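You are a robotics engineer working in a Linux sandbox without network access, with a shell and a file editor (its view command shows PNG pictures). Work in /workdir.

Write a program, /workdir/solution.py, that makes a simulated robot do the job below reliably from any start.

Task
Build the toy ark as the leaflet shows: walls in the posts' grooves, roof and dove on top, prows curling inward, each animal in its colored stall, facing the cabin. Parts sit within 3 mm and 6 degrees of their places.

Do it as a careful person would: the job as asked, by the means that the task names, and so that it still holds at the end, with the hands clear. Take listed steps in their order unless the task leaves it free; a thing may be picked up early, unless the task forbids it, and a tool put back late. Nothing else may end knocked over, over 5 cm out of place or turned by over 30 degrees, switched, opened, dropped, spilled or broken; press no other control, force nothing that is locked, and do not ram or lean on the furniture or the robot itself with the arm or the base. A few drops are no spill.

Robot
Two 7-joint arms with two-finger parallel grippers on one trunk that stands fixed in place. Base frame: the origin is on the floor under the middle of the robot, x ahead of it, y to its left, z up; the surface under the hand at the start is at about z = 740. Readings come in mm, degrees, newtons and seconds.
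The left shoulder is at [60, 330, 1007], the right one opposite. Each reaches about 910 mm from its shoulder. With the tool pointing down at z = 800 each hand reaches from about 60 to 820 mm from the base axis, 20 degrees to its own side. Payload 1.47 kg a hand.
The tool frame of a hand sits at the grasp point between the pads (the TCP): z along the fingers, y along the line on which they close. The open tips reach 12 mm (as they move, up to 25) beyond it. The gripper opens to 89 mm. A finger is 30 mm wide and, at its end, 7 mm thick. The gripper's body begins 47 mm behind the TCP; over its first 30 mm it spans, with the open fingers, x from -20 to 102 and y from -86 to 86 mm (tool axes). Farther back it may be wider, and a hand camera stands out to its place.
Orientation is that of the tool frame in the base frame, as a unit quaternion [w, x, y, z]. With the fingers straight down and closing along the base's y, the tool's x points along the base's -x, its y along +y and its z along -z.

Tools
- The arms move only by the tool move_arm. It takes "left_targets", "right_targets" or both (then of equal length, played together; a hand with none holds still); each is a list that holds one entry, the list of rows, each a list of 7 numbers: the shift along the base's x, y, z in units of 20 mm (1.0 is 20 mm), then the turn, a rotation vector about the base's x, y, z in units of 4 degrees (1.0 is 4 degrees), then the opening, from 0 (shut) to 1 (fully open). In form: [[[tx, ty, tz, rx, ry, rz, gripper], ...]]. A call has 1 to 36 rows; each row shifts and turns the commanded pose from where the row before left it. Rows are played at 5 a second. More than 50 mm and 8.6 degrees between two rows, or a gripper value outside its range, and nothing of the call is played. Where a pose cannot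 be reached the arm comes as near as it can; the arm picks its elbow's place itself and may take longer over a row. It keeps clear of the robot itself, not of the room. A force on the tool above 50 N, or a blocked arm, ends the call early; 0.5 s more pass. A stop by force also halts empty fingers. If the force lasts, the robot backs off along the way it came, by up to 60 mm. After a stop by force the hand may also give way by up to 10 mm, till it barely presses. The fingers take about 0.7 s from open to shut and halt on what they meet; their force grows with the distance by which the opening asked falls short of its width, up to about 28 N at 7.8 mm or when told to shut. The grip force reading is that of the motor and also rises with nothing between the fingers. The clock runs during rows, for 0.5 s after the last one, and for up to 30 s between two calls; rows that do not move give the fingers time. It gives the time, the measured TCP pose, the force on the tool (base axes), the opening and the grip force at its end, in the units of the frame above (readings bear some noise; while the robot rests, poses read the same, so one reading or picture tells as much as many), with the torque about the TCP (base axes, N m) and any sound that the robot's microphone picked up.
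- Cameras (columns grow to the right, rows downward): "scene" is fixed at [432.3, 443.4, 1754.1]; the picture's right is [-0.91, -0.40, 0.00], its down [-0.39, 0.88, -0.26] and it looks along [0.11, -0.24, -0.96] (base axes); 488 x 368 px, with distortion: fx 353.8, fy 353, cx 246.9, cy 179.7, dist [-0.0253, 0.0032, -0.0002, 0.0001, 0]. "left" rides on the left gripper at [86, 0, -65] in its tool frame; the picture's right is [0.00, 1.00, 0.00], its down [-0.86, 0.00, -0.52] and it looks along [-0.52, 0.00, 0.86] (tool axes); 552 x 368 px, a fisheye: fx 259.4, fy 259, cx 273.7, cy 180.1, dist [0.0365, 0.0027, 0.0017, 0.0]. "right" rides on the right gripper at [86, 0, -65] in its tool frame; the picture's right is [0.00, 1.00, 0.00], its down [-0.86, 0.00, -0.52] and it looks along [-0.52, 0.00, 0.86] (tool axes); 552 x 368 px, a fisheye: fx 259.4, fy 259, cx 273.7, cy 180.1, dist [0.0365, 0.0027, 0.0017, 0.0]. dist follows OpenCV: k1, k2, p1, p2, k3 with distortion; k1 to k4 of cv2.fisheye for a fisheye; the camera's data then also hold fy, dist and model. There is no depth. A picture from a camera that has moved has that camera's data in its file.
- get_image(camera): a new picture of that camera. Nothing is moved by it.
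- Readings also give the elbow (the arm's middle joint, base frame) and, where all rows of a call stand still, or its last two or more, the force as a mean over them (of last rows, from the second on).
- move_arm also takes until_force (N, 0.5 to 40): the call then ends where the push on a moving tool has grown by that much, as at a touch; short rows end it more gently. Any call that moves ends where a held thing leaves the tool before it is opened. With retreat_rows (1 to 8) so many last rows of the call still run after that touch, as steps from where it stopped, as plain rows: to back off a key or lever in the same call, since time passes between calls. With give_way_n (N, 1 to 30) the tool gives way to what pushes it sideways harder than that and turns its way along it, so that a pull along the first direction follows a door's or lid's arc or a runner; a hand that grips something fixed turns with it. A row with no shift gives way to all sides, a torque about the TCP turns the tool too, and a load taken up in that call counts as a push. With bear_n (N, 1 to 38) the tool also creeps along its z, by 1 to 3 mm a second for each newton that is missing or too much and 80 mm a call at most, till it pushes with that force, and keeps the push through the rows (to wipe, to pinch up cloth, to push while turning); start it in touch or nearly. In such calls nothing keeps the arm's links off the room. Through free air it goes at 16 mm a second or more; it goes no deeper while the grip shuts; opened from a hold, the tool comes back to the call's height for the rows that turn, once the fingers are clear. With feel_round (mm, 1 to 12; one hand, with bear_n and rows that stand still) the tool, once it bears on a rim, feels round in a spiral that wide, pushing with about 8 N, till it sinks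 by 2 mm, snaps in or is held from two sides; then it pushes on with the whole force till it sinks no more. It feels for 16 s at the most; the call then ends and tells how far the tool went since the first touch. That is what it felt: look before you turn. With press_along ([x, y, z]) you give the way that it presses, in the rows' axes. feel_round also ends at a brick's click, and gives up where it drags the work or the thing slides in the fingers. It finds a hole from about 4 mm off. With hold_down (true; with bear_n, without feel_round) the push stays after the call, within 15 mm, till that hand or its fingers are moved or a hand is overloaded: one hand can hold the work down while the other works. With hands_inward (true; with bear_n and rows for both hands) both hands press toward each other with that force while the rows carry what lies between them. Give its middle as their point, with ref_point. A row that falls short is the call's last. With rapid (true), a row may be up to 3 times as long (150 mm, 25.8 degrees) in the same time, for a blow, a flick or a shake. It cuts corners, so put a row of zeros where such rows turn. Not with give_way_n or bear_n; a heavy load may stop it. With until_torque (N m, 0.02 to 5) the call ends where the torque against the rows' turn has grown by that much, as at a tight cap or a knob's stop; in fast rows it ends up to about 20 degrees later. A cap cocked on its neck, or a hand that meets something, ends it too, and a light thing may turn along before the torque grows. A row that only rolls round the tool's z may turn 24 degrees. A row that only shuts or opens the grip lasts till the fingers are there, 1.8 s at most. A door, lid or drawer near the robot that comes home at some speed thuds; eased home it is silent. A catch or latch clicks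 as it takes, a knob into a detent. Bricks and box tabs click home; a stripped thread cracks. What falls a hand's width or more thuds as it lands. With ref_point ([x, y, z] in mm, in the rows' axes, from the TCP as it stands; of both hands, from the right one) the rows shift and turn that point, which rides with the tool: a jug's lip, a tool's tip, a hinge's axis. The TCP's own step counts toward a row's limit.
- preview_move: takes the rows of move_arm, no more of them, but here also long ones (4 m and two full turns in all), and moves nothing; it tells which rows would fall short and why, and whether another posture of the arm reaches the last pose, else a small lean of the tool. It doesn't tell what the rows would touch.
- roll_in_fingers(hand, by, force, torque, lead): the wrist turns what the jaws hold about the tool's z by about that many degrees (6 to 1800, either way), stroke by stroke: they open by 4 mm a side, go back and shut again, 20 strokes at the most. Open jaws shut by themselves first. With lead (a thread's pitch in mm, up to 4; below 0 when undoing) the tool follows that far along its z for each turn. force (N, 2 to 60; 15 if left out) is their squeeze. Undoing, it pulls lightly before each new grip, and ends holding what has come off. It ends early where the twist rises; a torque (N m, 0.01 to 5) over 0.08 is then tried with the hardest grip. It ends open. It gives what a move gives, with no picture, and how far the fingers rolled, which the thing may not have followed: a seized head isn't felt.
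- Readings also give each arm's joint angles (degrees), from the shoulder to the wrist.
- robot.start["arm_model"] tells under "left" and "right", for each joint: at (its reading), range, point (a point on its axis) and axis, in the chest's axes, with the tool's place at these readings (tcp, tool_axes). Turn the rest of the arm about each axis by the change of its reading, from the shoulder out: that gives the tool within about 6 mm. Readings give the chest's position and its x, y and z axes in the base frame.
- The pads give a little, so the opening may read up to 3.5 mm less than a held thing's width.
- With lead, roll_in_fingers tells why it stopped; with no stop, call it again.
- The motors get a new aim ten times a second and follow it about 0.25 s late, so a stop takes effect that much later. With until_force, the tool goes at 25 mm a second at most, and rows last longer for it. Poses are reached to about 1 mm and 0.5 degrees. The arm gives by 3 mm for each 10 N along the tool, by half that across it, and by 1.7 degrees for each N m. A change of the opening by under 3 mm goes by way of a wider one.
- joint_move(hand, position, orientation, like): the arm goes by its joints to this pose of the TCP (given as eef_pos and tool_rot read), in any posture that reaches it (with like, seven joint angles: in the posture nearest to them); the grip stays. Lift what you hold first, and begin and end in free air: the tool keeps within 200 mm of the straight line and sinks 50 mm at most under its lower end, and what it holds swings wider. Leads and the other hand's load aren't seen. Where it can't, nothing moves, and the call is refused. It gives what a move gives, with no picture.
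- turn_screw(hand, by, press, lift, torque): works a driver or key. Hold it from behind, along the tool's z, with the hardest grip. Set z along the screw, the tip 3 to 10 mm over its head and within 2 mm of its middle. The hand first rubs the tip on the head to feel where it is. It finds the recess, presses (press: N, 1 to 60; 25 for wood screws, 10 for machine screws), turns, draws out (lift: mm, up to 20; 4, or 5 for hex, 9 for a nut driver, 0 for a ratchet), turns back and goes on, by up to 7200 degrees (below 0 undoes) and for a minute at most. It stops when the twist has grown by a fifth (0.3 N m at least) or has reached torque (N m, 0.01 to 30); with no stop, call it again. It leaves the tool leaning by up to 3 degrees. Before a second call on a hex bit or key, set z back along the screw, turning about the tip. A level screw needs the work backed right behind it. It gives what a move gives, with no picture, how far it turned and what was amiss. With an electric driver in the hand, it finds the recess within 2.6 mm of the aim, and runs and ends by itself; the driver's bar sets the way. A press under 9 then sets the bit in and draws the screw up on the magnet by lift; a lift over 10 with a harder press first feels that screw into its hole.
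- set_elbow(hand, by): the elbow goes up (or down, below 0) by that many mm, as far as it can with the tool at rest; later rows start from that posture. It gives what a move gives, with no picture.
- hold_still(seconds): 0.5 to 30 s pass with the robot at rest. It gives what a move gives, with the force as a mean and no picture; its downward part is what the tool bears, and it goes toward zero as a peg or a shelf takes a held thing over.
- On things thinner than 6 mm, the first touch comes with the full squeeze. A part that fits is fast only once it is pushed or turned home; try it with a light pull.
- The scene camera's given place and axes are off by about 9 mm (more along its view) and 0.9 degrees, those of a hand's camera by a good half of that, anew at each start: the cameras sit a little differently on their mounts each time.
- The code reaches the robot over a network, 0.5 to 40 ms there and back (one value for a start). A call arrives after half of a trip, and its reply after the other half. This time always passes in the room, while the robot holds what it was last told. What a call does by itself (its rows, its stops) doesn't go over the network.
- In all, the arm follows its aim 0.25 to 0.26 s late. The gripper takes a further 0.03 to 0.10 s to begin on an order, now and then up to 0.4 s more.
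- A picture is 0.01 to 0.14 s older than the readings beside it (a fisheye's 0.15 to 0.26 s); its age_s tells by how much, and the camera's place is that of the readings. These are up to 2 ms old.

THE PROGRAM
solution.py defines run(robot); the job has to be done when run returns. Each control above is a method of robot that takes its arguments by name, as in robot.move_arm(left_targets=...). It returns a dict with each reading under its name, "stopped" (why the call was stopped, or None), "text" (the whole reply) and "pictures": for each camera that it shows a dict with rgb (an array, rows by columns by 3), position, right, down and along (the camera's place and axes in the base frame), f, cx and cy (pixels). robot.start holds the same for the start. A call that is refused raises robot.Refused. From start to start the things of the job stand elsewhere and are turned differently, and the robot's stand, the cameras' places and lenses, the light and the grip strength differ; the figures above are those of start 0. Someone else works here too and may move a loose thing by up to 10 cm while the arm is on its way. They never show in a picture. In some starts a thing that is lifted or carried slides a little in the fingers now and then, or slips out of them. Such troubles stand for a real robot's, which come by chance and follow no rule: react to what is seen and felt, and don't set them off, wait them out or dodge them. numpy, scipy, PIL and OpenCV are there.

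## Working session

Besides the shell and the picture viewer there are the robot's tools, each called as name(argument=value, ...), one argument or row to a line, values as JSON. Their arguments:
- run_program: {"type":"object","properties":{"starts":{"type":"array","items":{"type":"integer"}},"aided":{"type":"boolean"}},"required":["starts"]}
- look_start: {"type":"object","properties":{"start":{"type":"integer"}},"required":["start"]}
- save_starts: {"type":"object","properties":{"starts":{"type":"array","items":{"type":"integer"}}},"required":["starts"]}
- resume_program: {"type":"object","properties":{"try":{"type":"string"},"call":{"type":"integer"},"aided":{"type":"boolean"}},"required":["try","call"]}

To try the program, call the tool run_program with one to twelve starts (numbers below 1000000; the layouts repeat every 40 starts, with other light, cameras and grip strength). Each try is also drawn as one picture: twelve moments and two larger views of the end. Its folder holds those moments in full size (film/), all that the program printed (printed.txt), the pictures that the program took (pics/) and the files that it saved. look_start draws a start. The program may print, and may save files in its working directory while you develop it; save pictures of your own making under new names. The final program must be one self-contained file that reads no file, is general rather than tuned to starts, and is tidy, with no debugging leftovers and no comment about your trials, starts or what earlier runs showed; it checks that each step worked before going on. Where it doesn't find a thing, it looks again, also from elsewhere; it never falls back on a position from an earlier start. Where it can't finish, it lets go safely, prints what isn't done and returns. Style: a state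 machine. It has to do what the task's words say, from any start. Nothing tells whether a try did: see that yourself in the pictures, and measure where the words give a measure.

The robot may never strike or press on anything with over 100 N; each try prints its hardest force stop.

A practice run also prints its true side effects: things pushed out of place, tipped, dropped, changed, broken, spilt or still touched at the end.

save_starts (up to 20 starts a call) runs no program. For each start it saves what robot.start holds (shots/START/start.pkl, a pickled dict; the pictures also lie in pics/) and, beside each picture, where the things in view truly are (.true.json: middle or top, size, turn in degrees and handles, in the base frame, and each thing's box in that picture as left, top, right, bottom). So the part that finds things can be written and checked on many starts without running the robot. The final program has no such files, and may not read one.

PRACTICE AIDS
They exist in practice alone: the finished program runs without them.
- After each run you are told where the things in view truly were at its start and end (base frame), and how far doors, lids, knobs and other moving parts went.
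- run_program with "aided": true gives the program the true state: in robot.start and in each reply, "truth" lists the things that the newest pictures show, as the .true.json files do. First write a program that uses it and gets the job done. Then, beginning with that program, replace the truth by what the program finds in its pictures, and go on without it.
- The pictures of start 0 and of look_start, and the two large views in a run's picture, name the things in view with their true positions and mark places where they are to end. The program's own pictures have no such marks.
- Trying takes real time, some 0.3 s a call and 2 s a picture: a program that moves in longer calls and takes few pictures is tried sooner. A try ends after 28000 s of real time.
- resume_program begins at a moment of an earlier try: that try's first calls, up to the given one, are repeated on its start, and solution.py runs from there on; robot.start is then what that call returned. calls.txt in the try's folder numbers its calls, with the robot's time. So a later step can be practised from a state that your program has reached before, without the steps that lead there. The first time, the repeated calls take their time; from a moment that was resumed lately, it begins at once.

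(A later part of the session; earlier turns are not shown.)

```bash
cd /workdir && cat src/a_geometry.py; cat /tmp/cases.py /tmp/diag.py
```

```text
"""Builds the toy ark: posts, walls, animals, prows, roof and dove.

Every part has a solid model, which is found in the hand cameras' pictures by its paint and fitted to its edges.
A planner picks an arm and a grasp that suit both the part's place and its seat; it sets a part down in between, or
draws the hull nearer, where no single move will do. Parts go in by touch. The state machine at the end of the file
(Builder) checks each step by sight, grip width, force or depth, and takes a part up again if it is not in its seat.

Lengths are in mm and angles in degrees; a pose is a 4 x 4 matrix, in the base frame unless said otherwise.
"""
import itertools
from collections import Counter
from functools import cached_property, lru_cache
from typing import NamedTuple

import cv2
import numpy as np
from scipy.spatial import ConvexHull, cKDTree
from scipy.spatial.transform import Rotation

X, Y, Z = np.eye(3)


# ------------------------------------------------------------------ poses and solids

def shift(*step):
    pose = np.eye(4)
    pose[:3, 3] = np.hstack(step)
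    return pose


def turn(axis, degrees=1.0):
    pose = np.eye(4)
    pose[:3, :3] = cv2.Rodrigues(np.radians(degrees) * np.asarray(axis, float))[0]
    return pose


def flat(x, y, z, yaw):
    return shift(x, y, z) @ turn(Z, yaw)


def inverse(pose):
    return np.linalg.inv(pose)


def carry(pose, points):
    return np.asarray(points, float) @ pose[:3, :3].T + pose[:3, 3]


def heading(direction):
    return np.degrees(np.arctan2(direction[1], direction[0]))


def twist(start, end):
    """Rotation vector, in degrees and base axes, from one pose to another."""
    return Rotation.from_matrix(end[:3, :3] @ start[:3, :3].T).as_rotvec(degrees=True)


def dot(first, second):
    return np.einsum("...i,...i", first, second)


def length(vectors):
    return np.sqrt(dot(vectors, vectors))


def unit(vectors):
    return vectors / (length(vectors)[..., None] + 1e-12)


def alike(first, second, millimetres, degrees):
    return length((first - second)[:3, 3]) < millimetres and length(twist(first, second)) < degrees


def oblong(x, y, long, wide):
    return [(x + a * long / 2, y + b * wide / 2) for a, b in ((-1, -1), (1, -1), (1, 1), (-1, 1))]


def circle(x, y, radius, corners=12):
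    angles = np.arange(corners) * 2 * np.pi / corners
    return np.c_[x + radius * np.cos(angles), y + radius * np.sin(angles)]


class Prism:
    """A polygon, with holes if any, drawn out along one axis and painted in one colour."""

    def __init__(self, paint, axis, low, high, outline, holes=()):
        self.paint, self.low, self.high = paint, low, high
        self.axes = {"x": np.array([Y, Z, X]), "y": np.array([X, Z, Y]), "z": np.eye(3)}[axis]
        loops = []
        for index, loop in enumerate([outline, *holes]):
            loop = np.array(loop, float)
            anticlockwise = cv2.contourArea(loop.astype("f4"), oriented=True) > 0
            loops.append(loop if anticlockwise == (index == 0) else loop[::-1])
        self.corners = np.vstack(loops)
        self.sides = np.vstack([np.roll(loop, -1, 0) - loop for loop in loops])
        self.before = np.vstack([loop - np.roll(loop, 1, 0) for loop in loops])
        self.normals = unit(self.sides)[:, ::-1] * [1, -1]
        self.shares = self.sides / dot(self.sides, self.sides)[:, None]
        self.bounds = np.array([[*self.corners.min(0), low], [*self.corners.max(0), high]])
        self.is_box = len(self.corners) == 4 and not self.sides.prod(1).any()

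    def covers(self, points):
        across, up = points[:, 0] - self.corners[:, :1], points[:, 1] - self.corners[:, 1:]
        run, rise = self.sides.T[..., None]
        return np.logical_xor.reduce(((up < 0) != (up < rise)) & ((across * rise < up * run) == (rise > 0)))

    def distance(self, points):
        """Signed distance of points from the surface, below zero inside."""
        points = points @ self.axes.T
        offset = points[:, None, :2] - self.corners
        along = np.clip(dot(offset, self.shares), 0, 1)
        rim = length(offset - along[..., None] * self.sides).min(1) * np.where(self.covers(points), -1, 1)
        cap = np.maximum(self.low - points[:, 2], points[:, 2] - self.high)
        return np.hypot(np.maximum(rim, 0), np.maximum(cap, 0)) + np.minimum(np.maximum(rim, cap), 0)

    def range(self, eye, rays):
        """How far each ray goes before it meets the prism."""
        found, eye, rays = np.full(len(rays), np.inf), self.axes @ eye, self.axes @ rays.T + 1e-9
        first, second = (self.bounds - eye)[..., None] / rays
        enter, leave = np.minimum(first, second).max(0), np.maximum(first, second).min(0)
        near = np.flatnonzero((enter <= leave) & (leave > 0))
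        if self.is_box or not len(near):
            found[near] = enter[near]
            return found
        rays, offset = rays[:, near], eye[:2] - self.corners
        height = dot(offset, self.normals)
        front = height > 0
        reach = -height[front, None] / (self.normals[front] @ rays[:2])
        along = dot(offset, self.shares)[front, None] + reach * (self.shares[front] @ rays[:2])
        level = eye[2] + reach * rays[2]
        met = (reach > 0) & (along >= 0) & (along <= 1) & (level >= self.low) & (level <= self.high)
        found[near] = np.where(met, reach, np.inf).min(0, initial=np.inf)
        if not self.low <= eye[2] <= self.high:
            reach = (min(max(eye[2], self.low), self.high) - eye[2]) / rays[2]
            met = (reach > 0) & self.covers(eye + (reach * rays).T)
            found[near[met]] = reach[met]
        return found

    def edges(self, step):
        """Rows of point, direction and the normals of both faces, along all outward edges."""
        def spread(size):
            count = max(1, int(size / step + 0.43))
            return (np.arange(count) + 0.5) / count

        rows = []
        for corner, side, before, normal in zip(self.corners, self.sides, self.before, self.normals):
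            for part, (level, cap) in itertools.product(spread(length(side)), ((self.low, -Z), (self.high, Z))):
                rows.append([[*corner + part * side, level], [*unit(side), 0], [*normal, 0], cap])
            if unit(before) @ normal > 0.55:
                for part in spread(self.high - self.low):
                    level = self.low + part * (self.high - self.low)
                    rows.append([[*corner, level], Z, [*normal, 0], [*unit(before)[::-1] * [1, -1], 0]])
        return np.array(rows) @ self.axes

    def skin(self, step):
        """Rows of point and normal, spread over all faces."""
        def spread(low, high):
            count = max(1, round((high - low) / step))
            return low + (np.arange(count) + 0.5) * (high - low) / count

        grid = np.array(list(itertools.product(spread(*self.bounds[:, 0]), spread(*self.bounds[:, 1]))))
        rows = [[[*point, level], cap] for point in grid[self.covers(grid)]
                for level, cap in ((self.low, -Z), (self.high, Z))]
        for corner, side, normal in zip(self.corners, self.sides, self.normals):
            rows += [[[*corner + along * unit(side), level], [*normal, 0]]
                     for along in spread(0, length(side)) for level in spread(self.low, self.high)]
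        return np.array(rows) @ self.axes


def block(paint, x, y, z):
    return Prism(paint, "z", *z, oblong(np.mean(x), np.mean(y), x[1] - x[0], y[1] - y[0]))


class Solid:
    """Prisms that move as one."""

    def __init__(self, prisms):
        self.prisms = prisms
        self.corners = np.vstack([np.c_[prism.corners, np.full(len(prism.corners), level)] @ prism.axes
                                  for prism in prisms for level in (prism.low, prism.high)])
        self.bounds = np.array([self.corners.min(0), self.corners.max(0)])
        self.middle = self.bounds.mean(0)
        self.radius = length(self.bounds[1] - self.middle)

    def distance(self, points, limit=1e3):
        """Signed distance of points from the solid, no greater than the limit."""
        found = np.full(len(points), float(limit))
        for prism in self.prisms:
            low, high = prism.bounds @ prism.axes
            near = ((points > low - limit) & (points < high + limit)).all(1)
            if near.any():
                found[near] = np.minimum(found[near], prism.distance(points[near]))
        return found

    def cast(self, pose, eye, rays):
        """How far rays from the eye go before they meet the solid at this pose."""
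        ranges, offset = np.full(len(rays), np.inf), carry(pose, self.middle) - eye
        near = np.flatnonzero(offset @ offset - (rays @ offset) ** 2 < self.radius ** 2)
        if len(near):
            eye, rays = (eye - pose[:3, 3]) @ pose[:3, :3], rays[near] @ pose[:3, :3]
            ranges[near] = np.min([prism.range(eye, rays) for prism in self.prisms], 0)
        return ranges


class Model(Solid):
    """A solid with the sample points by which it is recognised, measured and avoided."""

    def __init__(self, name, prisms, step, turns=(180,)):
        super().__init__(prisms)
        self.name, self.turns = name, turns
        edges = np.vstack([prism.edges(step) for prism in prisms])
        outside = [self.distance(edges[:, 0] + 0.02 * (a * edges[:, 2] + b * edges[:, 3]), 1) > 0
                   for a, b in ((5, 5), (1, -1), (-1, 1))]
        self.edges = edges[np.all(outside, 0)]
        skins = [prism.skin(1.6 * step) for prism in prisms]
        paints = np.concatenate([[prism.paint] * len(skin) for prism, skin in zip(prisms, skins)])
        skin = np.vstack(skins)
        bare = self.distance(skin[:, 0] + 0.02 * skin[:, 1], 1) > 0
        self.skin, self.skin_paints = skin[bare], paints[bare]
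        self.cloud = np.vstack([self.edges[:, 0], self.skin[:, 0]])
        self.paint = np.bincount(self.skin_paints).argmax()

    @cached_property
    def probes(self):
        """A few skin samples with their paints, and weights by which small patches of paint count too."""
        chosen, weights = [], []
        for paint in np.unique(self.skin_paints):
            index = np.flatnonzero(self.skin_paints == paint)
            share = np.sqrt(len(index) / len(self.skin))
            index = np.random.default_rng(0).permutation(index)[:int(8 + 110 * share ** 2)]
            chosen += list(index)
            weights += [share / len(index)] * len(index)
        return self.skin[chosen], self.skin_paints[chosen], np.array(weights)

    @cached_property
    def mass_centre(self):
        grid = np.stack(np.meshgrid(*(np.linspace(*ends, 21)[1::2] for ends in self.bounds.T)), -1).reshape(-1, 3)
        return grid[self.distance(grid, 1) < 0].mean(0)

    @cached_property
    def rests(self):
        """The poses in which it can stay on a level surface, its middle above the origin; upright first."""
        planes, downs = ConvexHull(self.corners).equations, [-Z]
        for plane in planes[np.argsort(-planes @ [*self.mass_centre, 1])]:
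            foot = self.mass_centre - plane[:3] * (plane @ [*self.mass_centre, 1])
            steady = (planes @ [*foot, 1]).max() < 0.01 and plane[2] < 0.99
            if steady and max(plane[:3] @ down for down in downs) < 0.98:
                downs.append(plane[:3])
        rests = []
        for down in downs:
            axis = np.cross(down, -Z) if abs(down[2]) < 0.9999 else Y
            rest = turn(unit(axis), np.degrees(np.arccos(-down[2])))
            rests.append(shift(-carry(rest, self.middle)[:2], -carry(rest, self.corners)[:, 2].min()) @ rest)
        return rests

    def tipping(self, rest):
        """By how many degrees it can lean from that rest before it falls over."""
        corners, centre = carry(rest, self.corners), carry(rest, self.mass_centre)
        sides = ConvexHull(corners[corners[:, 2] < 0.5, :2], qhull_options="QJ").equations
        return np.degrees(np.arctan2(-(sides @ [*centre[:2], 1]).max(), centre[2]))

import sys; sys.path.insert(0,'/workdir/dev')
from r import *
# run, last call of the search, name, true middle
CASES=[(9,247,'window wall',(759,424,758)),(14,534,'door wall',(724,347,763)),(14,834,'end wall',(724,391,768)),(27,396,'door wall',(644,268,793)),(27,550,'end wall',(643,275,797)),
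 (4,527,'window wall',(775,300,754)),(2,645,'end wall',(681,217,754)),(4,877,'end wall',(674,158,776)),(6,861,'prow',(526,-199,767)),(25,552,'dove',(608,-365,764)),(10,827,'roof',(674,-43,888)),(32,870,'prow',(644,-333,747))]
def load(st,call):
    R=Run(f'034_start{st}'); cs=[c for c in R.calls if c<=call][-4:]
    V=[R.view(c) for c in cs if R.raw(c)['state']=='search']; return R,V
exec(open('/tmp/cases.py').read())
for k in map(int,sys.argv[1:]):
    st,call,name,mid=CASES[k]; R,V=load(st,call); S=R.S; part=[p for p in S.missing() if p.name==name][0]; M=part.model; mid=np.array(mid,float)
    near=best_views(V,mid,M.radius,S.known(),4); t=time.process_time()
    if len(near)<2: print(k,name,'views',len(near)); continue
    found=tumble(M,shift(mid-M.middle),near,(2,2,2,120,120,120),30)
    rated=[]
    for p in distinct(M,found,14):
        m,T=S.appraise(name,p,near,ADRIFT); m2,T2=S.appraise(name,T.pose,near,ADRIFT); rated.append((m2,m,T2,p))
    m2,m,T,p=max(rated,key=lambda r:r[0]); pickle.dump(T.pose,open(f'/tmp/case{k}.pkl','wb'))
    print(k,st,name,len(near),f'merit {m:.2f}>{m2:.2f} like {likeness(T,near,S.known())[0]:.2f} sup {support(M,T.pose[None],near)[0]:.2f} top {found[0][0]:.2f} rank',[r[2] for r in rated].index(T),'err',(T.middle-mid).round(),'up',T.pose[2,:3],'borne',S.borne(T),'clash',S.clashes(T),'last',part.last_seen.round())
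    allowed=(length(Layer.cells()-part.last_seen[:2])<180).reshape(Layer.SHAPE)
    print('    seeds',[[round(length(s-mid)) for s in Layer(V,S.table+h,[o for o in S.known() if o in S.parts]).peaks(M.paint,M.radius,allowed)[:3]] for h in (12,38,66,99)])
    t=time.process_time(); r=S.tumbled_candidates(part,V); print('    now',[(round(m,2),round(length(x.middle-mid))) for m,x in r],f'{time.process_time()-t:.0f}s',flush=True)
```

```bash
cd /workdir && cat src/b_models.py | head -140; cat dev/r.py; cat /tmp/cfg5.py; cat tools/sub.py; cat tools/lg3.sh
```

```text
# ------------------------------------------------------------------ the toy

TABLE, WOOD, BROWN, CREAM, RED, ORANGE, YELLOW, GREY, WHITE, GREEN, BLUE, BLACK = range(12)

DECK, CABIN, RIDGE = 54.0, 72.0, 50.0
STALL_DEPTH, POST_DEPTH, PROW_DEPTH, PLUG_DEPTH, PEG_DEPTH = 6.5, 14.0, 14.0, 8.0, 14.0
POST_SOCKETS = [(55, 36, 0), (-55, 36, 90), (-55, -36, 180), (55, -36, -90)]
STALLS = {"elephant": (96, GREY), "giraffe": (-96, YELLOW), "lion": (144, ORANGE), "sheep": (-144, WHITE)}
STALL_ROW, PROW_END = 21.0, 182.0
RACK_SLOTS = [(-57, 62), (-19, 100), (19, 62), (57, 100)]
HOLDER_SLOTS = [(-58, 16), (0, 9.5), (58, 16)]
SLOT_FLOOR, SLOT_DEPTH = 6.0, 14.0


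def decal(paint, thickness, outline):
    return Prism(paint, "y", -thickness / 2 - 0.05, thickness / 2 + 0.05, outline)


def hull_model(beam=(72, 71.5, 70.2, 68, 64.6, 58.9, 51, 40.1, 25.8, 7.7), stall=(41.2, 17.2), socket=(21, 15)):
    half = np.c_[[0, 30, 60, 80, 100, 120, 140, 160, 180, 200], beam]
    half = np.vstack([half[:0:-1] * [-1, 1], half])
    outline = np.vstack([half, half[::-1] * [1, -1]])
    floors = [(paint, STALL_DEPTH, oblong(x, y, *stall))
              for x, paint in STALLS.values() for y in (-STALL_ROW, STALL_ROW)]
    floors += [(BROWN, POST_DEPTH, oblong(x, y, socket[0], socket[0])) for x, y, _ in POST_SOCKETS]
    floors += [(BROWN, PROW_DEPTH, oblong(x, 0, socket[1], socket[1])) for x in (-PROW_END, PROW_END)]
    flare = (0, 8, (0.83, 0.68)), (8, 20, (0.9, 0.83)), (20, 38, (0.96, 0.94))
    prisms = [Prism(WOOD, "z", low, high, outline * scale) for low, high, scale in flare]
    prisms += [Prism(WOOD, "z", 38, DECK, outline, [hole for _, _, hole in floors])]
    prisms += [Prism(paint, "z", 38, DECK - depth, hole) for paint, depth, hole in floors]
    model = Model("hull", prisms, 5)
    model.edges = model.edges[model.edges[:, 0, 2] > DECK - STALL_DEPTH - 0.1]
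    upward = model.skin[:, 1, 2] > 0.5
    model.skin, model.skin_paints = model.skin[upward], model.skin_paints[upward]
    return model


def post_model(groove=7.2, depth=5, foot=14):
    g, d = groove / 2, depth - 10
    notched = [(10, 10), (-10, 10), (-10, g), (d, g), (d, -g), (-10, -g), (-10, -10),
               (-g, -10), (-g, d), (g, d), (g, -10), (10, -10)]
    return Model("post", [block(BROWN, (-10, 10), (-10, 10), (0, foot)), Prism(BROWN, "z", foot, 86, notched)], 3,
                 (30, -30))


def wall_model(name, long, paint, pictures):
    prisms = [block(CREAM, (-long / 2, long / 2), (-3, 3), (0, 71))]
    return Model(name, prisms + [decal(paint, 6, outline) for outline in pictures], 4, ())


def animal_model(name, outline, spots=()):
    prisms = [block(GREEN, (-20, 20), (-8, 8), (0, 8)), Prism(STALLS[name][1], "y", -7, 7, outline)]
    return Model(name, prisms + [decal(BROWN, 14, spot) for spot in spots], 2.5)


def roof_model(ridge=138, long=138, eave=(52, 10, 13), shoulder=35, plug=(44, 31), hole=8.5):
    wide, under, over = eave
    section = [(-wide, under), (wide, under), (wide, over), (8, shoulder), (-8, shoulder), (-wide, over)]
    return Model("roof", [Prism(RED, "x", -long / 2, long / 2, section),
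                          Prism(BROWN, "z", shoulder, 50, oblong(0, 0, ridge, 16), [oblong(0, 0, hole, hole)]),
                          block(WOOD, (-plug[0], plug[0]), (-plug[1], plug[1]), (0, under))], 4, ())


def stand_model(name, long, wide, slots, boards=()):
    plate = Prism(WOOD, "z", 0, SLOT_FLOOR + SLOT_DEPTH, oblong(0, 0, long, wide), [oblong(*slot) for slot in slots])
    return Model(name, [plate] + [Prism(CREAM, "z", SLOT_FLOOR, 77, oblong(*board)) for board in boards], 5)


def leaflet_model():
    """The leaning sheet; the bare table before it is part of what it is known by."""
    model = Model("leaflet", [Prism(WHITE, "y", -208, 208, [(0, 0), (4, 0), (142, 268), (138, 268)])], 8)
    sheet = model.skin[(model.skin[:, 1, 0] < 0) & (model.skin[:, 0, 2] < 70)]
    apron = np.array([[(x, y, 0), Z] for x in (-8, -20) for y in range(-200, 201, 20)] +
                     [[(x, y, 0), Z] for x in (2, 10, 18) for y in (-235, -220, 220, 235)])
    model.skin, model.skin_paints = np.vstack([sheet, apron]), np.repeat([WHITE, TABLE], [len(sheet), len(apron)])
    return model


GIRAFFE = [(-17, 8), (-11.5, 8), (-10.2, 27), (0, 27), (2, 8), (7.2, 8), (8, 36), (13, 65), (21, 63.5), (22, 67.5),
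           (14.5, 74), (13.5, 80), (11, 80), (10.3, 74), (7.3, 72), (-1.3, 43), (-14.5, 39), (-17.5, 35)]
LION = [(-19, 8), (-13.4, 8), (-12, 17.5), (1, 17.5), (1.5, 8), (8.4, 8), (9, 20), (14.2, 23), (16, 27), (21, 29),
        (21.3, 33.5), (18.3, 38), (14.2, 43), (5.7, 44.5), (0, 40), (-1.5, 33), (-17.2, 32), (-19.7, 27)]
ELEPHANT = [(-19.7, 8), (-11, 8), (-10.5, 18), (-3, 18), (-2.5, 8), (6.3, 8), (6.5, 28), (12, 30), (14.7, 27),
            (16.7, 14), (20.7, 14.5), (22, 30), (20, 42.5), (13, 48), (-1, 45), (-12, 45.5), (-18, 40), (-20.3, 32)]
SHEEP = [(-14, 8), (-9, 8), (-8.7, 16), (2.7, 16), (3, 8), (8, 8), (8.7, 18), (11.4, 24), (18.5, 24.5), (21.4, 29),
         (17.4, 36.5), (10.4, 38), (7, 35), (-3.6, 36.5), (-13.6, 34.5), (-18.7, 28.5), (-17, 20), (-14, 18)]
DOVE = [(-4, 22), (5, 22), (11, 27), (13, 33), (18, 35), (14, 36.5), (10, 40), (5, 38.5), (3, 35), (-1, 46),
        (-10, 50), (-8, 34.5), (-19.5, 35.5), (-16.5, 27.5)]
PROW = [(-7, 0), (7, 0), (7, 16), (8.3, 28), (13.6, 43.5), (14.4, 58), (9.6, 66.5), (1, 68.7), (-5.6, 64.5),
        (-6, 57), (0, 54.5), (1, 45), (-4.2, 29), (-7, 16)]
DOOR = [(-14, 1), (14, 1), *circle(0, 39, 14)[:7]]

MODELS = {model.name: model for model in (
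    hull_model(), leaflet_model(), post_model(), roof_model(),
    wall_model("door wall", 98, GREEN, [DOOR]),
    wall_model("window wall", 98, BLUE, [circle(-20, 48, 9), circle(20, 48, 9)]),
    wall_model("end wall", 60, BLUE, [circle(0, 48, 9)]),
    animal_model("giraffe", GIRAFFE), animal_model("lion", LION, [circle(7.5, 32.5, 9)]),
    animal_model("elephant", ELEPHANT), animal_model("sheep", SHEEP),
    Model("dove", [Prism(WHITE, "y", -6, 6, DOVE), Prism(BROWN, "z", 0, 22, circle(0, 0, 3.7))], 2.5),
    Model("prow", [Prism(BROWN, "y", -7, 7, PROW)], 2.5),
    stand_model("rack", 125, 143, [(0, y, long, 7.5) for y, long in RACK_SLOTS]),
    stand_model("full rack", 125, 143, [], [(0, y, long - 2, 6) for y, long in RACK_SLOTS]),
    stand_model("holder", 160, 40, [(x, 0, wide, wide) for x, wide in HOLDER_SLOTS]))}


# ------------------------------------------------------------------ the hand

FULL_OPENING = 89.0
NOMINAL_MOUNT = shift(86, 0, -65)
NOMINAL_MOUNT[:3, :3] = np.array([[0, 1, 0], [-0.8558, 0, -0.5174], [-0.5174, 0, 0.8558]]).T


def fingertip(width):
    """How far the fingertips stand beyond the TCP at this opening."""
    return float(np.interp(width, [0, 13, 27, 45, 67, 89], [24.4, 25.1, 25.1, 23.6, 19.6, 12.4]))


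@lru_cache(None)
def hand_solid(width, with_camera=True):
    """Fingers, linkage, body and wrist in the tool frame."""
    pad, tip = width / 2, fingertip(width)
    elbow_y, elbow_z = np.interp(width, [13, 44, 89], [60, 73, 86]), np.interp(width, [13, 44, 89], [-37, -44, -60])
    prisms = [block(BLACK, (-28, 37), (-56, 56), (-100, -45)), block(BLACK, (-46, 46), (-56, 56), (-290, -100))]
    link = np.array([(pad + 3, tip - 40), (pad + 18, tip - 40), (elbow_y, elbow_z),
                     (elbow_y, -85), (12, -85), (12, -47)])
    for side in (-1, 1):
        prisms += [block(BLACK, (-15.5, 15.5), sorted(side * np.array([pad, pad + 7.5])), (tip - 42, tip)),
                   block(BLACK, (-10, 10), sorted(side * np.array([pad + 7.5, pad + 13])), (tip - 42, tip - 9)),
                   Prism(BLACK, "x", -16, 16, link * [side, 1])]
    if with_camera:
        prisms += [block(BLACK, (-61, -28), (-22, 22), (-124, -80)), block(BLACK, (70, 116), (-23, 23), (-102, -53)),
                   block(BLACK, (36, 75), (-14, 14), (-130, -80))]
    return Solid(prisms)

# offline access to a run's pickles
import os,sys
os.environ["OMP_NUM_THREADS"]=os.environ["OPENBLAS_NUM_THREADS"]="1"
exec(open('/workdir/dev/h.py').read())
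_h=open('/workdir/dev/hook.py').read()
exec(_h[_h.index('def dpose'):_h.index('class Spy')]); exec(_h[_h.index('def _ref'):_h.index('_step = ')])
class _R:
    Refused=RuntimeError
class Run:
    def __init__(s,name):
        s.dir=f'/workdir/runs/{name}'; s.st=pickle.load(open(s.dir+'/static.pkl','rb')); r=_R(); r.start=s.st['start']
        s.b=Builder(r); s.S=s.b.scene
        for a,e in zip(s.b.arms,s.st['ev']): setev(a.camera,e)
        s.S.tabletop,s.S.bare=s.st['top'],s.st['bare']
        s.calls=sorted(int(f[-8:-4]) for f in glob.glob(s.dir+'/v*.pkl'))
    def raw(s,call): return pickle.load(open(f'{s.dir}/v{call:04d}.pkl','rb'))
    def view(s,call,load=True):
        d=s.raw(call)
        if load: restore(s.b,d['snap'])
        arm=s.b.arms[d['side']=='right']
        v=View(dict(rgb=cv2.imdecode(d['rgb'],1),f=d['f'][0],fy=d['f'][1],cx=d['c'][0],cy=d['c'][1],dist=list(d['lens'][3::-1])),d['tool'],d['w'],arm.camera)
        v.state,v.truth,v.call,v.arm=d['state'],d['truth'],call,arm; return v
    def state(s,call,name=''):
        fn=max(glob.glob(f'{s.dir}/s{call:04d}_{name}*'),key=os.path.getmtime); n,snap=pickle.load(open(fn,'rb')); restore(s.b,snap); return n
    def each(s,state):
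        for c in s.calls:
            if s.raw(c)['state']==state: yield s.view(c)
def true_of(v,thing):
    c=[t for t in map(truth_thing,v.truth or []) if t and t.name==thing.name]
    c=[t for t in c if length(t.middle-thing.middle)<25]
    return min(c,key=lambda t:length(t.middle-thing.middle)) if c else None
DEV['until']=lambda b,n: _CLOCK[0]>1700
_W=('door wall','window wall','end wall'); _A=('lion','sheep','giraffe','elephant')
_w=dict(only=('post',)+_W,slip={'post':.3,**{k:.7 for k in _W}})
_a=dict(only=_A+('prow',),slip={'prow':.9,**{k:.5 for k in _A}})
_r=dict(only=('post','roof','dove')+_W,slip={'roof':1,'dove':1,'post':.15,**{k:.2 for k in _W}})
DEV['starts']={2:_w,9:_w,14:_w,27:_w,32:_a,6:_a,18:_a,23:_a,4:_r,10:_r,25:_r,36:_r}
def sub(fn,a,b):
    fn='/workdir/src/'+[f for f in __import__('os').listdir('/workdir/src') if f.startswith(fn)][0] if len(fn)==1 else fn
    s=open(fn).read(); assert s.count(a)==1,(fn,a,s.count(a)); open(fn,'w').write(s.replace(a,b))
for s in "${@:2}"; do echo "######## $s"; grep -E "=====|FOUND|SETBACK|CRASH|INJECT|WIPE|END|missing \['|EXAMINE" /workdir/runs/$1_start$s/log.txt | grep -v "dev drop" | sed -e 's/  */ /g' -e 's/\. / /g' -e 's/\.\]/]/g' -e 's/===== //' -e 's/up \[ *-*0 -*0 1\]//g' -e 's/ tool .*//' -e 's/mine tilt.*//' -e 's/; the commanded.*//' -E -e 's/([0-9]{3})\.[0-9]/\1/g' | awk '/INJECT/{f=1} f' | cut -c1-150; done
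```

```bash
cd /workdir && (timeout 400 python /tmp/diag.py 0 1 2 3 4 5 > /tmp/d1.txt 2>&1 & timeout 400 python /tmp/diag.py 6 7 8 9 10 11 > /tmp/d2.txt 2>&1; wait); cat /tmp/d1.txt /tmp/d2.txt
```

```text
0 9 window wall 4 merit 1.29>1.32 like 0.62 sup 0.63 top 0.68 rank 3 err [ 0. -1. -1.] up [-0.24 -0.97 -0.05] borne True clash False last [686. 376. 872.]
    seeds [[169, 29, 114], [24, 163, 119], [50, 223, 68], [141, 112, 225]]
    now [(np.float64(0.78), 126), (np.float64(0.6), 230), (np.float64(0.69), 125), (np.float64(0.47), 14), (np.float64(0.94), 129), (np.float64(1.29), 1), (np.float64(0.79), 158), (np.float64(0.72), 161)] 6s
1 14 door wall 4 merit 1.19>1.48 like 0.62 sup 0.62 top 0.66 rank 5 err [-1. -2.  1.] up [0.   1.   0.02] borne True clash False last [728. 340. 846.]
    seeds [[43, 44, 43], [40, 39, 126], [49, 53, 119], [76, 141, 178]]
    now [(np.float64(0.52), 40), (np.float64(0.71), 34), (np.float64(0.66), 31), (np.float64(0.68), 38), (np.float64(0.57), 35), (np.float64(0.58), 33), (np.float64(1.08), 41), (np.float64(0.28), 30)] 6s
2 14 end wall 4 merit 0.80>1.42 like 0.76 sup 0.78 top 0.84 rank 6 err [-0. -0.  1.] up [-0.02 -0.97 -0.23] borne True clash False last [721. 315. 876.]
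    seeds [[50, 55, 101], [76, 75, 44], [79, 84, 39], [90, 172, 262]]
    now [(np.float64(0.51), 6), (np.float64(0.72), 13), (np.float64(0.63), 15), (np.float64(0.47), 10), (np.float64(0.66), 18), (np.float64(0.32), 42), (np.float64(0.73), 25)] 5s
3 27 door wall 3 merit 1.30>1.35 like 0.53 sup 0.67 top 0.71 rank 4 err [ 1.  4. -2.] up [0.   0.49 0.87] borne True clash False last [670. 273. 857.]
    seeds [[48, 59, 86], [33, 41, 101], [27, 44, 101], [47, 116, 154]]
    now [(np.float64(0.77), 67), (np.float64(0.85), 59), (np.float64(1.21), 4), (np.float64(0.55), 53), (np.float64(0.73), 64), (np.float64(0.64), 62), (np.float64(0.81), 60), (np.float64(1.22), 4)] 5s
4 27 end wall 4 merit 0.93>0.91 like 0.26 sup 0.75 top 0.78 rank 0 err [6. 0. 2.] up [0.37 0.5  0.78] borne True clash False last [675. 269. 875.]
    seeds [[51, 95, 133], [34, 42, 75], [27, 38, 102], [43, 51, 112]]
    now [(np.float64(0.86), 16), (np.float64(0.79), 13), (np.float64(0.5), 12), (np.float64(0.76), 13), (np.float64(0.71), 15), (np.float64(0.67), 37), (np.float64(0.61), 17), (np.float64(0.62), 27)] 6s
5 4 window wall 4 merit 1.44>1.43 like 0.64 sup 0.67 top 0.70 rank 2 err [-1. -1.  1.] up [-0.06  0.97  0.25] borne True clash False last [682. 302. 857.]
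    seeds [[18, 168, 145], [25, 163, 142], [57, 141, 144], [117, 228, 146]]
    now [(np.float64(0.28), 24), (np.float64(0.14), 25), (np.float64(0.21), 21), (np.float64(0.29), 20), (np.float64(0.25), 20), (np.float64(0.27), 17), (np.float64(0.35), 20), (np.float64(0.41), 45)] 5s
6 2 end wall 4 merit 1.36>1.40 like 0.74 sup 0.81 top 0.83 rank 5 err [-3. -1. -0.] up [-0.01  0.94  0.34] borne True clash False last [676. 217. 753.]
    seeds [[23, 137, 26], [29, 31, 116], [55, 120, 73], [93, 105, 116]]
    now [(np.float64(0.41), 11), (np.float64(0.8), 8), (np.float64(0.51), 8), (np.float64(0.41), 13), (np.float64(0.33), 15), (np.float64(0.3), 18), (np.float64(0.9), 5), (np.float64(0.47), 12)] 6s
7 4 end wall 2 merit 0.97>1.63 like 0.79 sup 0.80 top 0.92 rank 6 err [0. 0. 0.] up [-0.   -0.02  1.  ] borne True clash False last [674. 139. 876.]
    seeds [[26, 72, 155], [18, 14, 73], [33, 125, 159], [136, 107, 68]]
    now [(np.float64(0.49), 23), (np.float64(0.66), 19), (np.float64(0.74), 34), (np.float64(0.91), 46), (np.float64(0.82), 16), (np.float64(0.67), 20), (np.float64(0.69), 6), (np.float64(0.6), 17)] 5s
8 6 prow 4 merit 0.99>1.13 like 0.82 sup 0.92 top 0.95 rank 8 err [-4.  1.  2.] up [-0.11 -0.89 -0.43] borne False clash False last [ 486. -201.  844.]
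    seeds [[48, 18, 61], [38, 12, 50], [202, 164, 152], [179, 163, 184]]
    now [(np.float64(1.02), 5), (np.float64(0.95), 10), (np.float64(0.97), 16), (np.float64(0.98), 15), (np.float64(0.89), 13), (np.float64(1.25), 23), (np.float64(1.33), 20), (np.float64(0.88), 7)] 6s
9 25 dove 4 merit 1.48>1.51 like 0.64 sup 0.66 top 0.74 rank 9 err [-0. -2.  0.] up [0.31 0.02 0.95] borne True clash False last [ 602. -357.  830.]
    seeds [[157, 16, 156], [17, 136, 152], [166, 136, 149], [159, 155, 183]]
    now [(np.float64(0.98), 18), (np.float64(0.85), 17), (np.float64(0.87), 18), (np.float64(0.87), 18), (np.float64(0.82), 22), (np.float64(0.82), 18), (np.float64(0.65), 17), (np.float64(0.87), 15)] 5s
10 10 roof 4 merit 1.63>1.63 like 0.79 sup 0.69 top 0.75 rank 10 err [ 0. -0. -0.] up [-0.08 -0.02  1.  ] borne True clash False last [675. -51. 883.]
    seeds [[139, 169, 216], [112, 145, 188], [83, 117], [50, 84]]
    now [(np.float64(0.53), 52), (np.float64(0.62), 61), (np.float64(0.82), 59), (np.float64(0.35), 67), (np.float64(0.79), 67), (np.float64(0.79), 50), (np.float64(0.45), 59)] 6s
11 prow views 1
```

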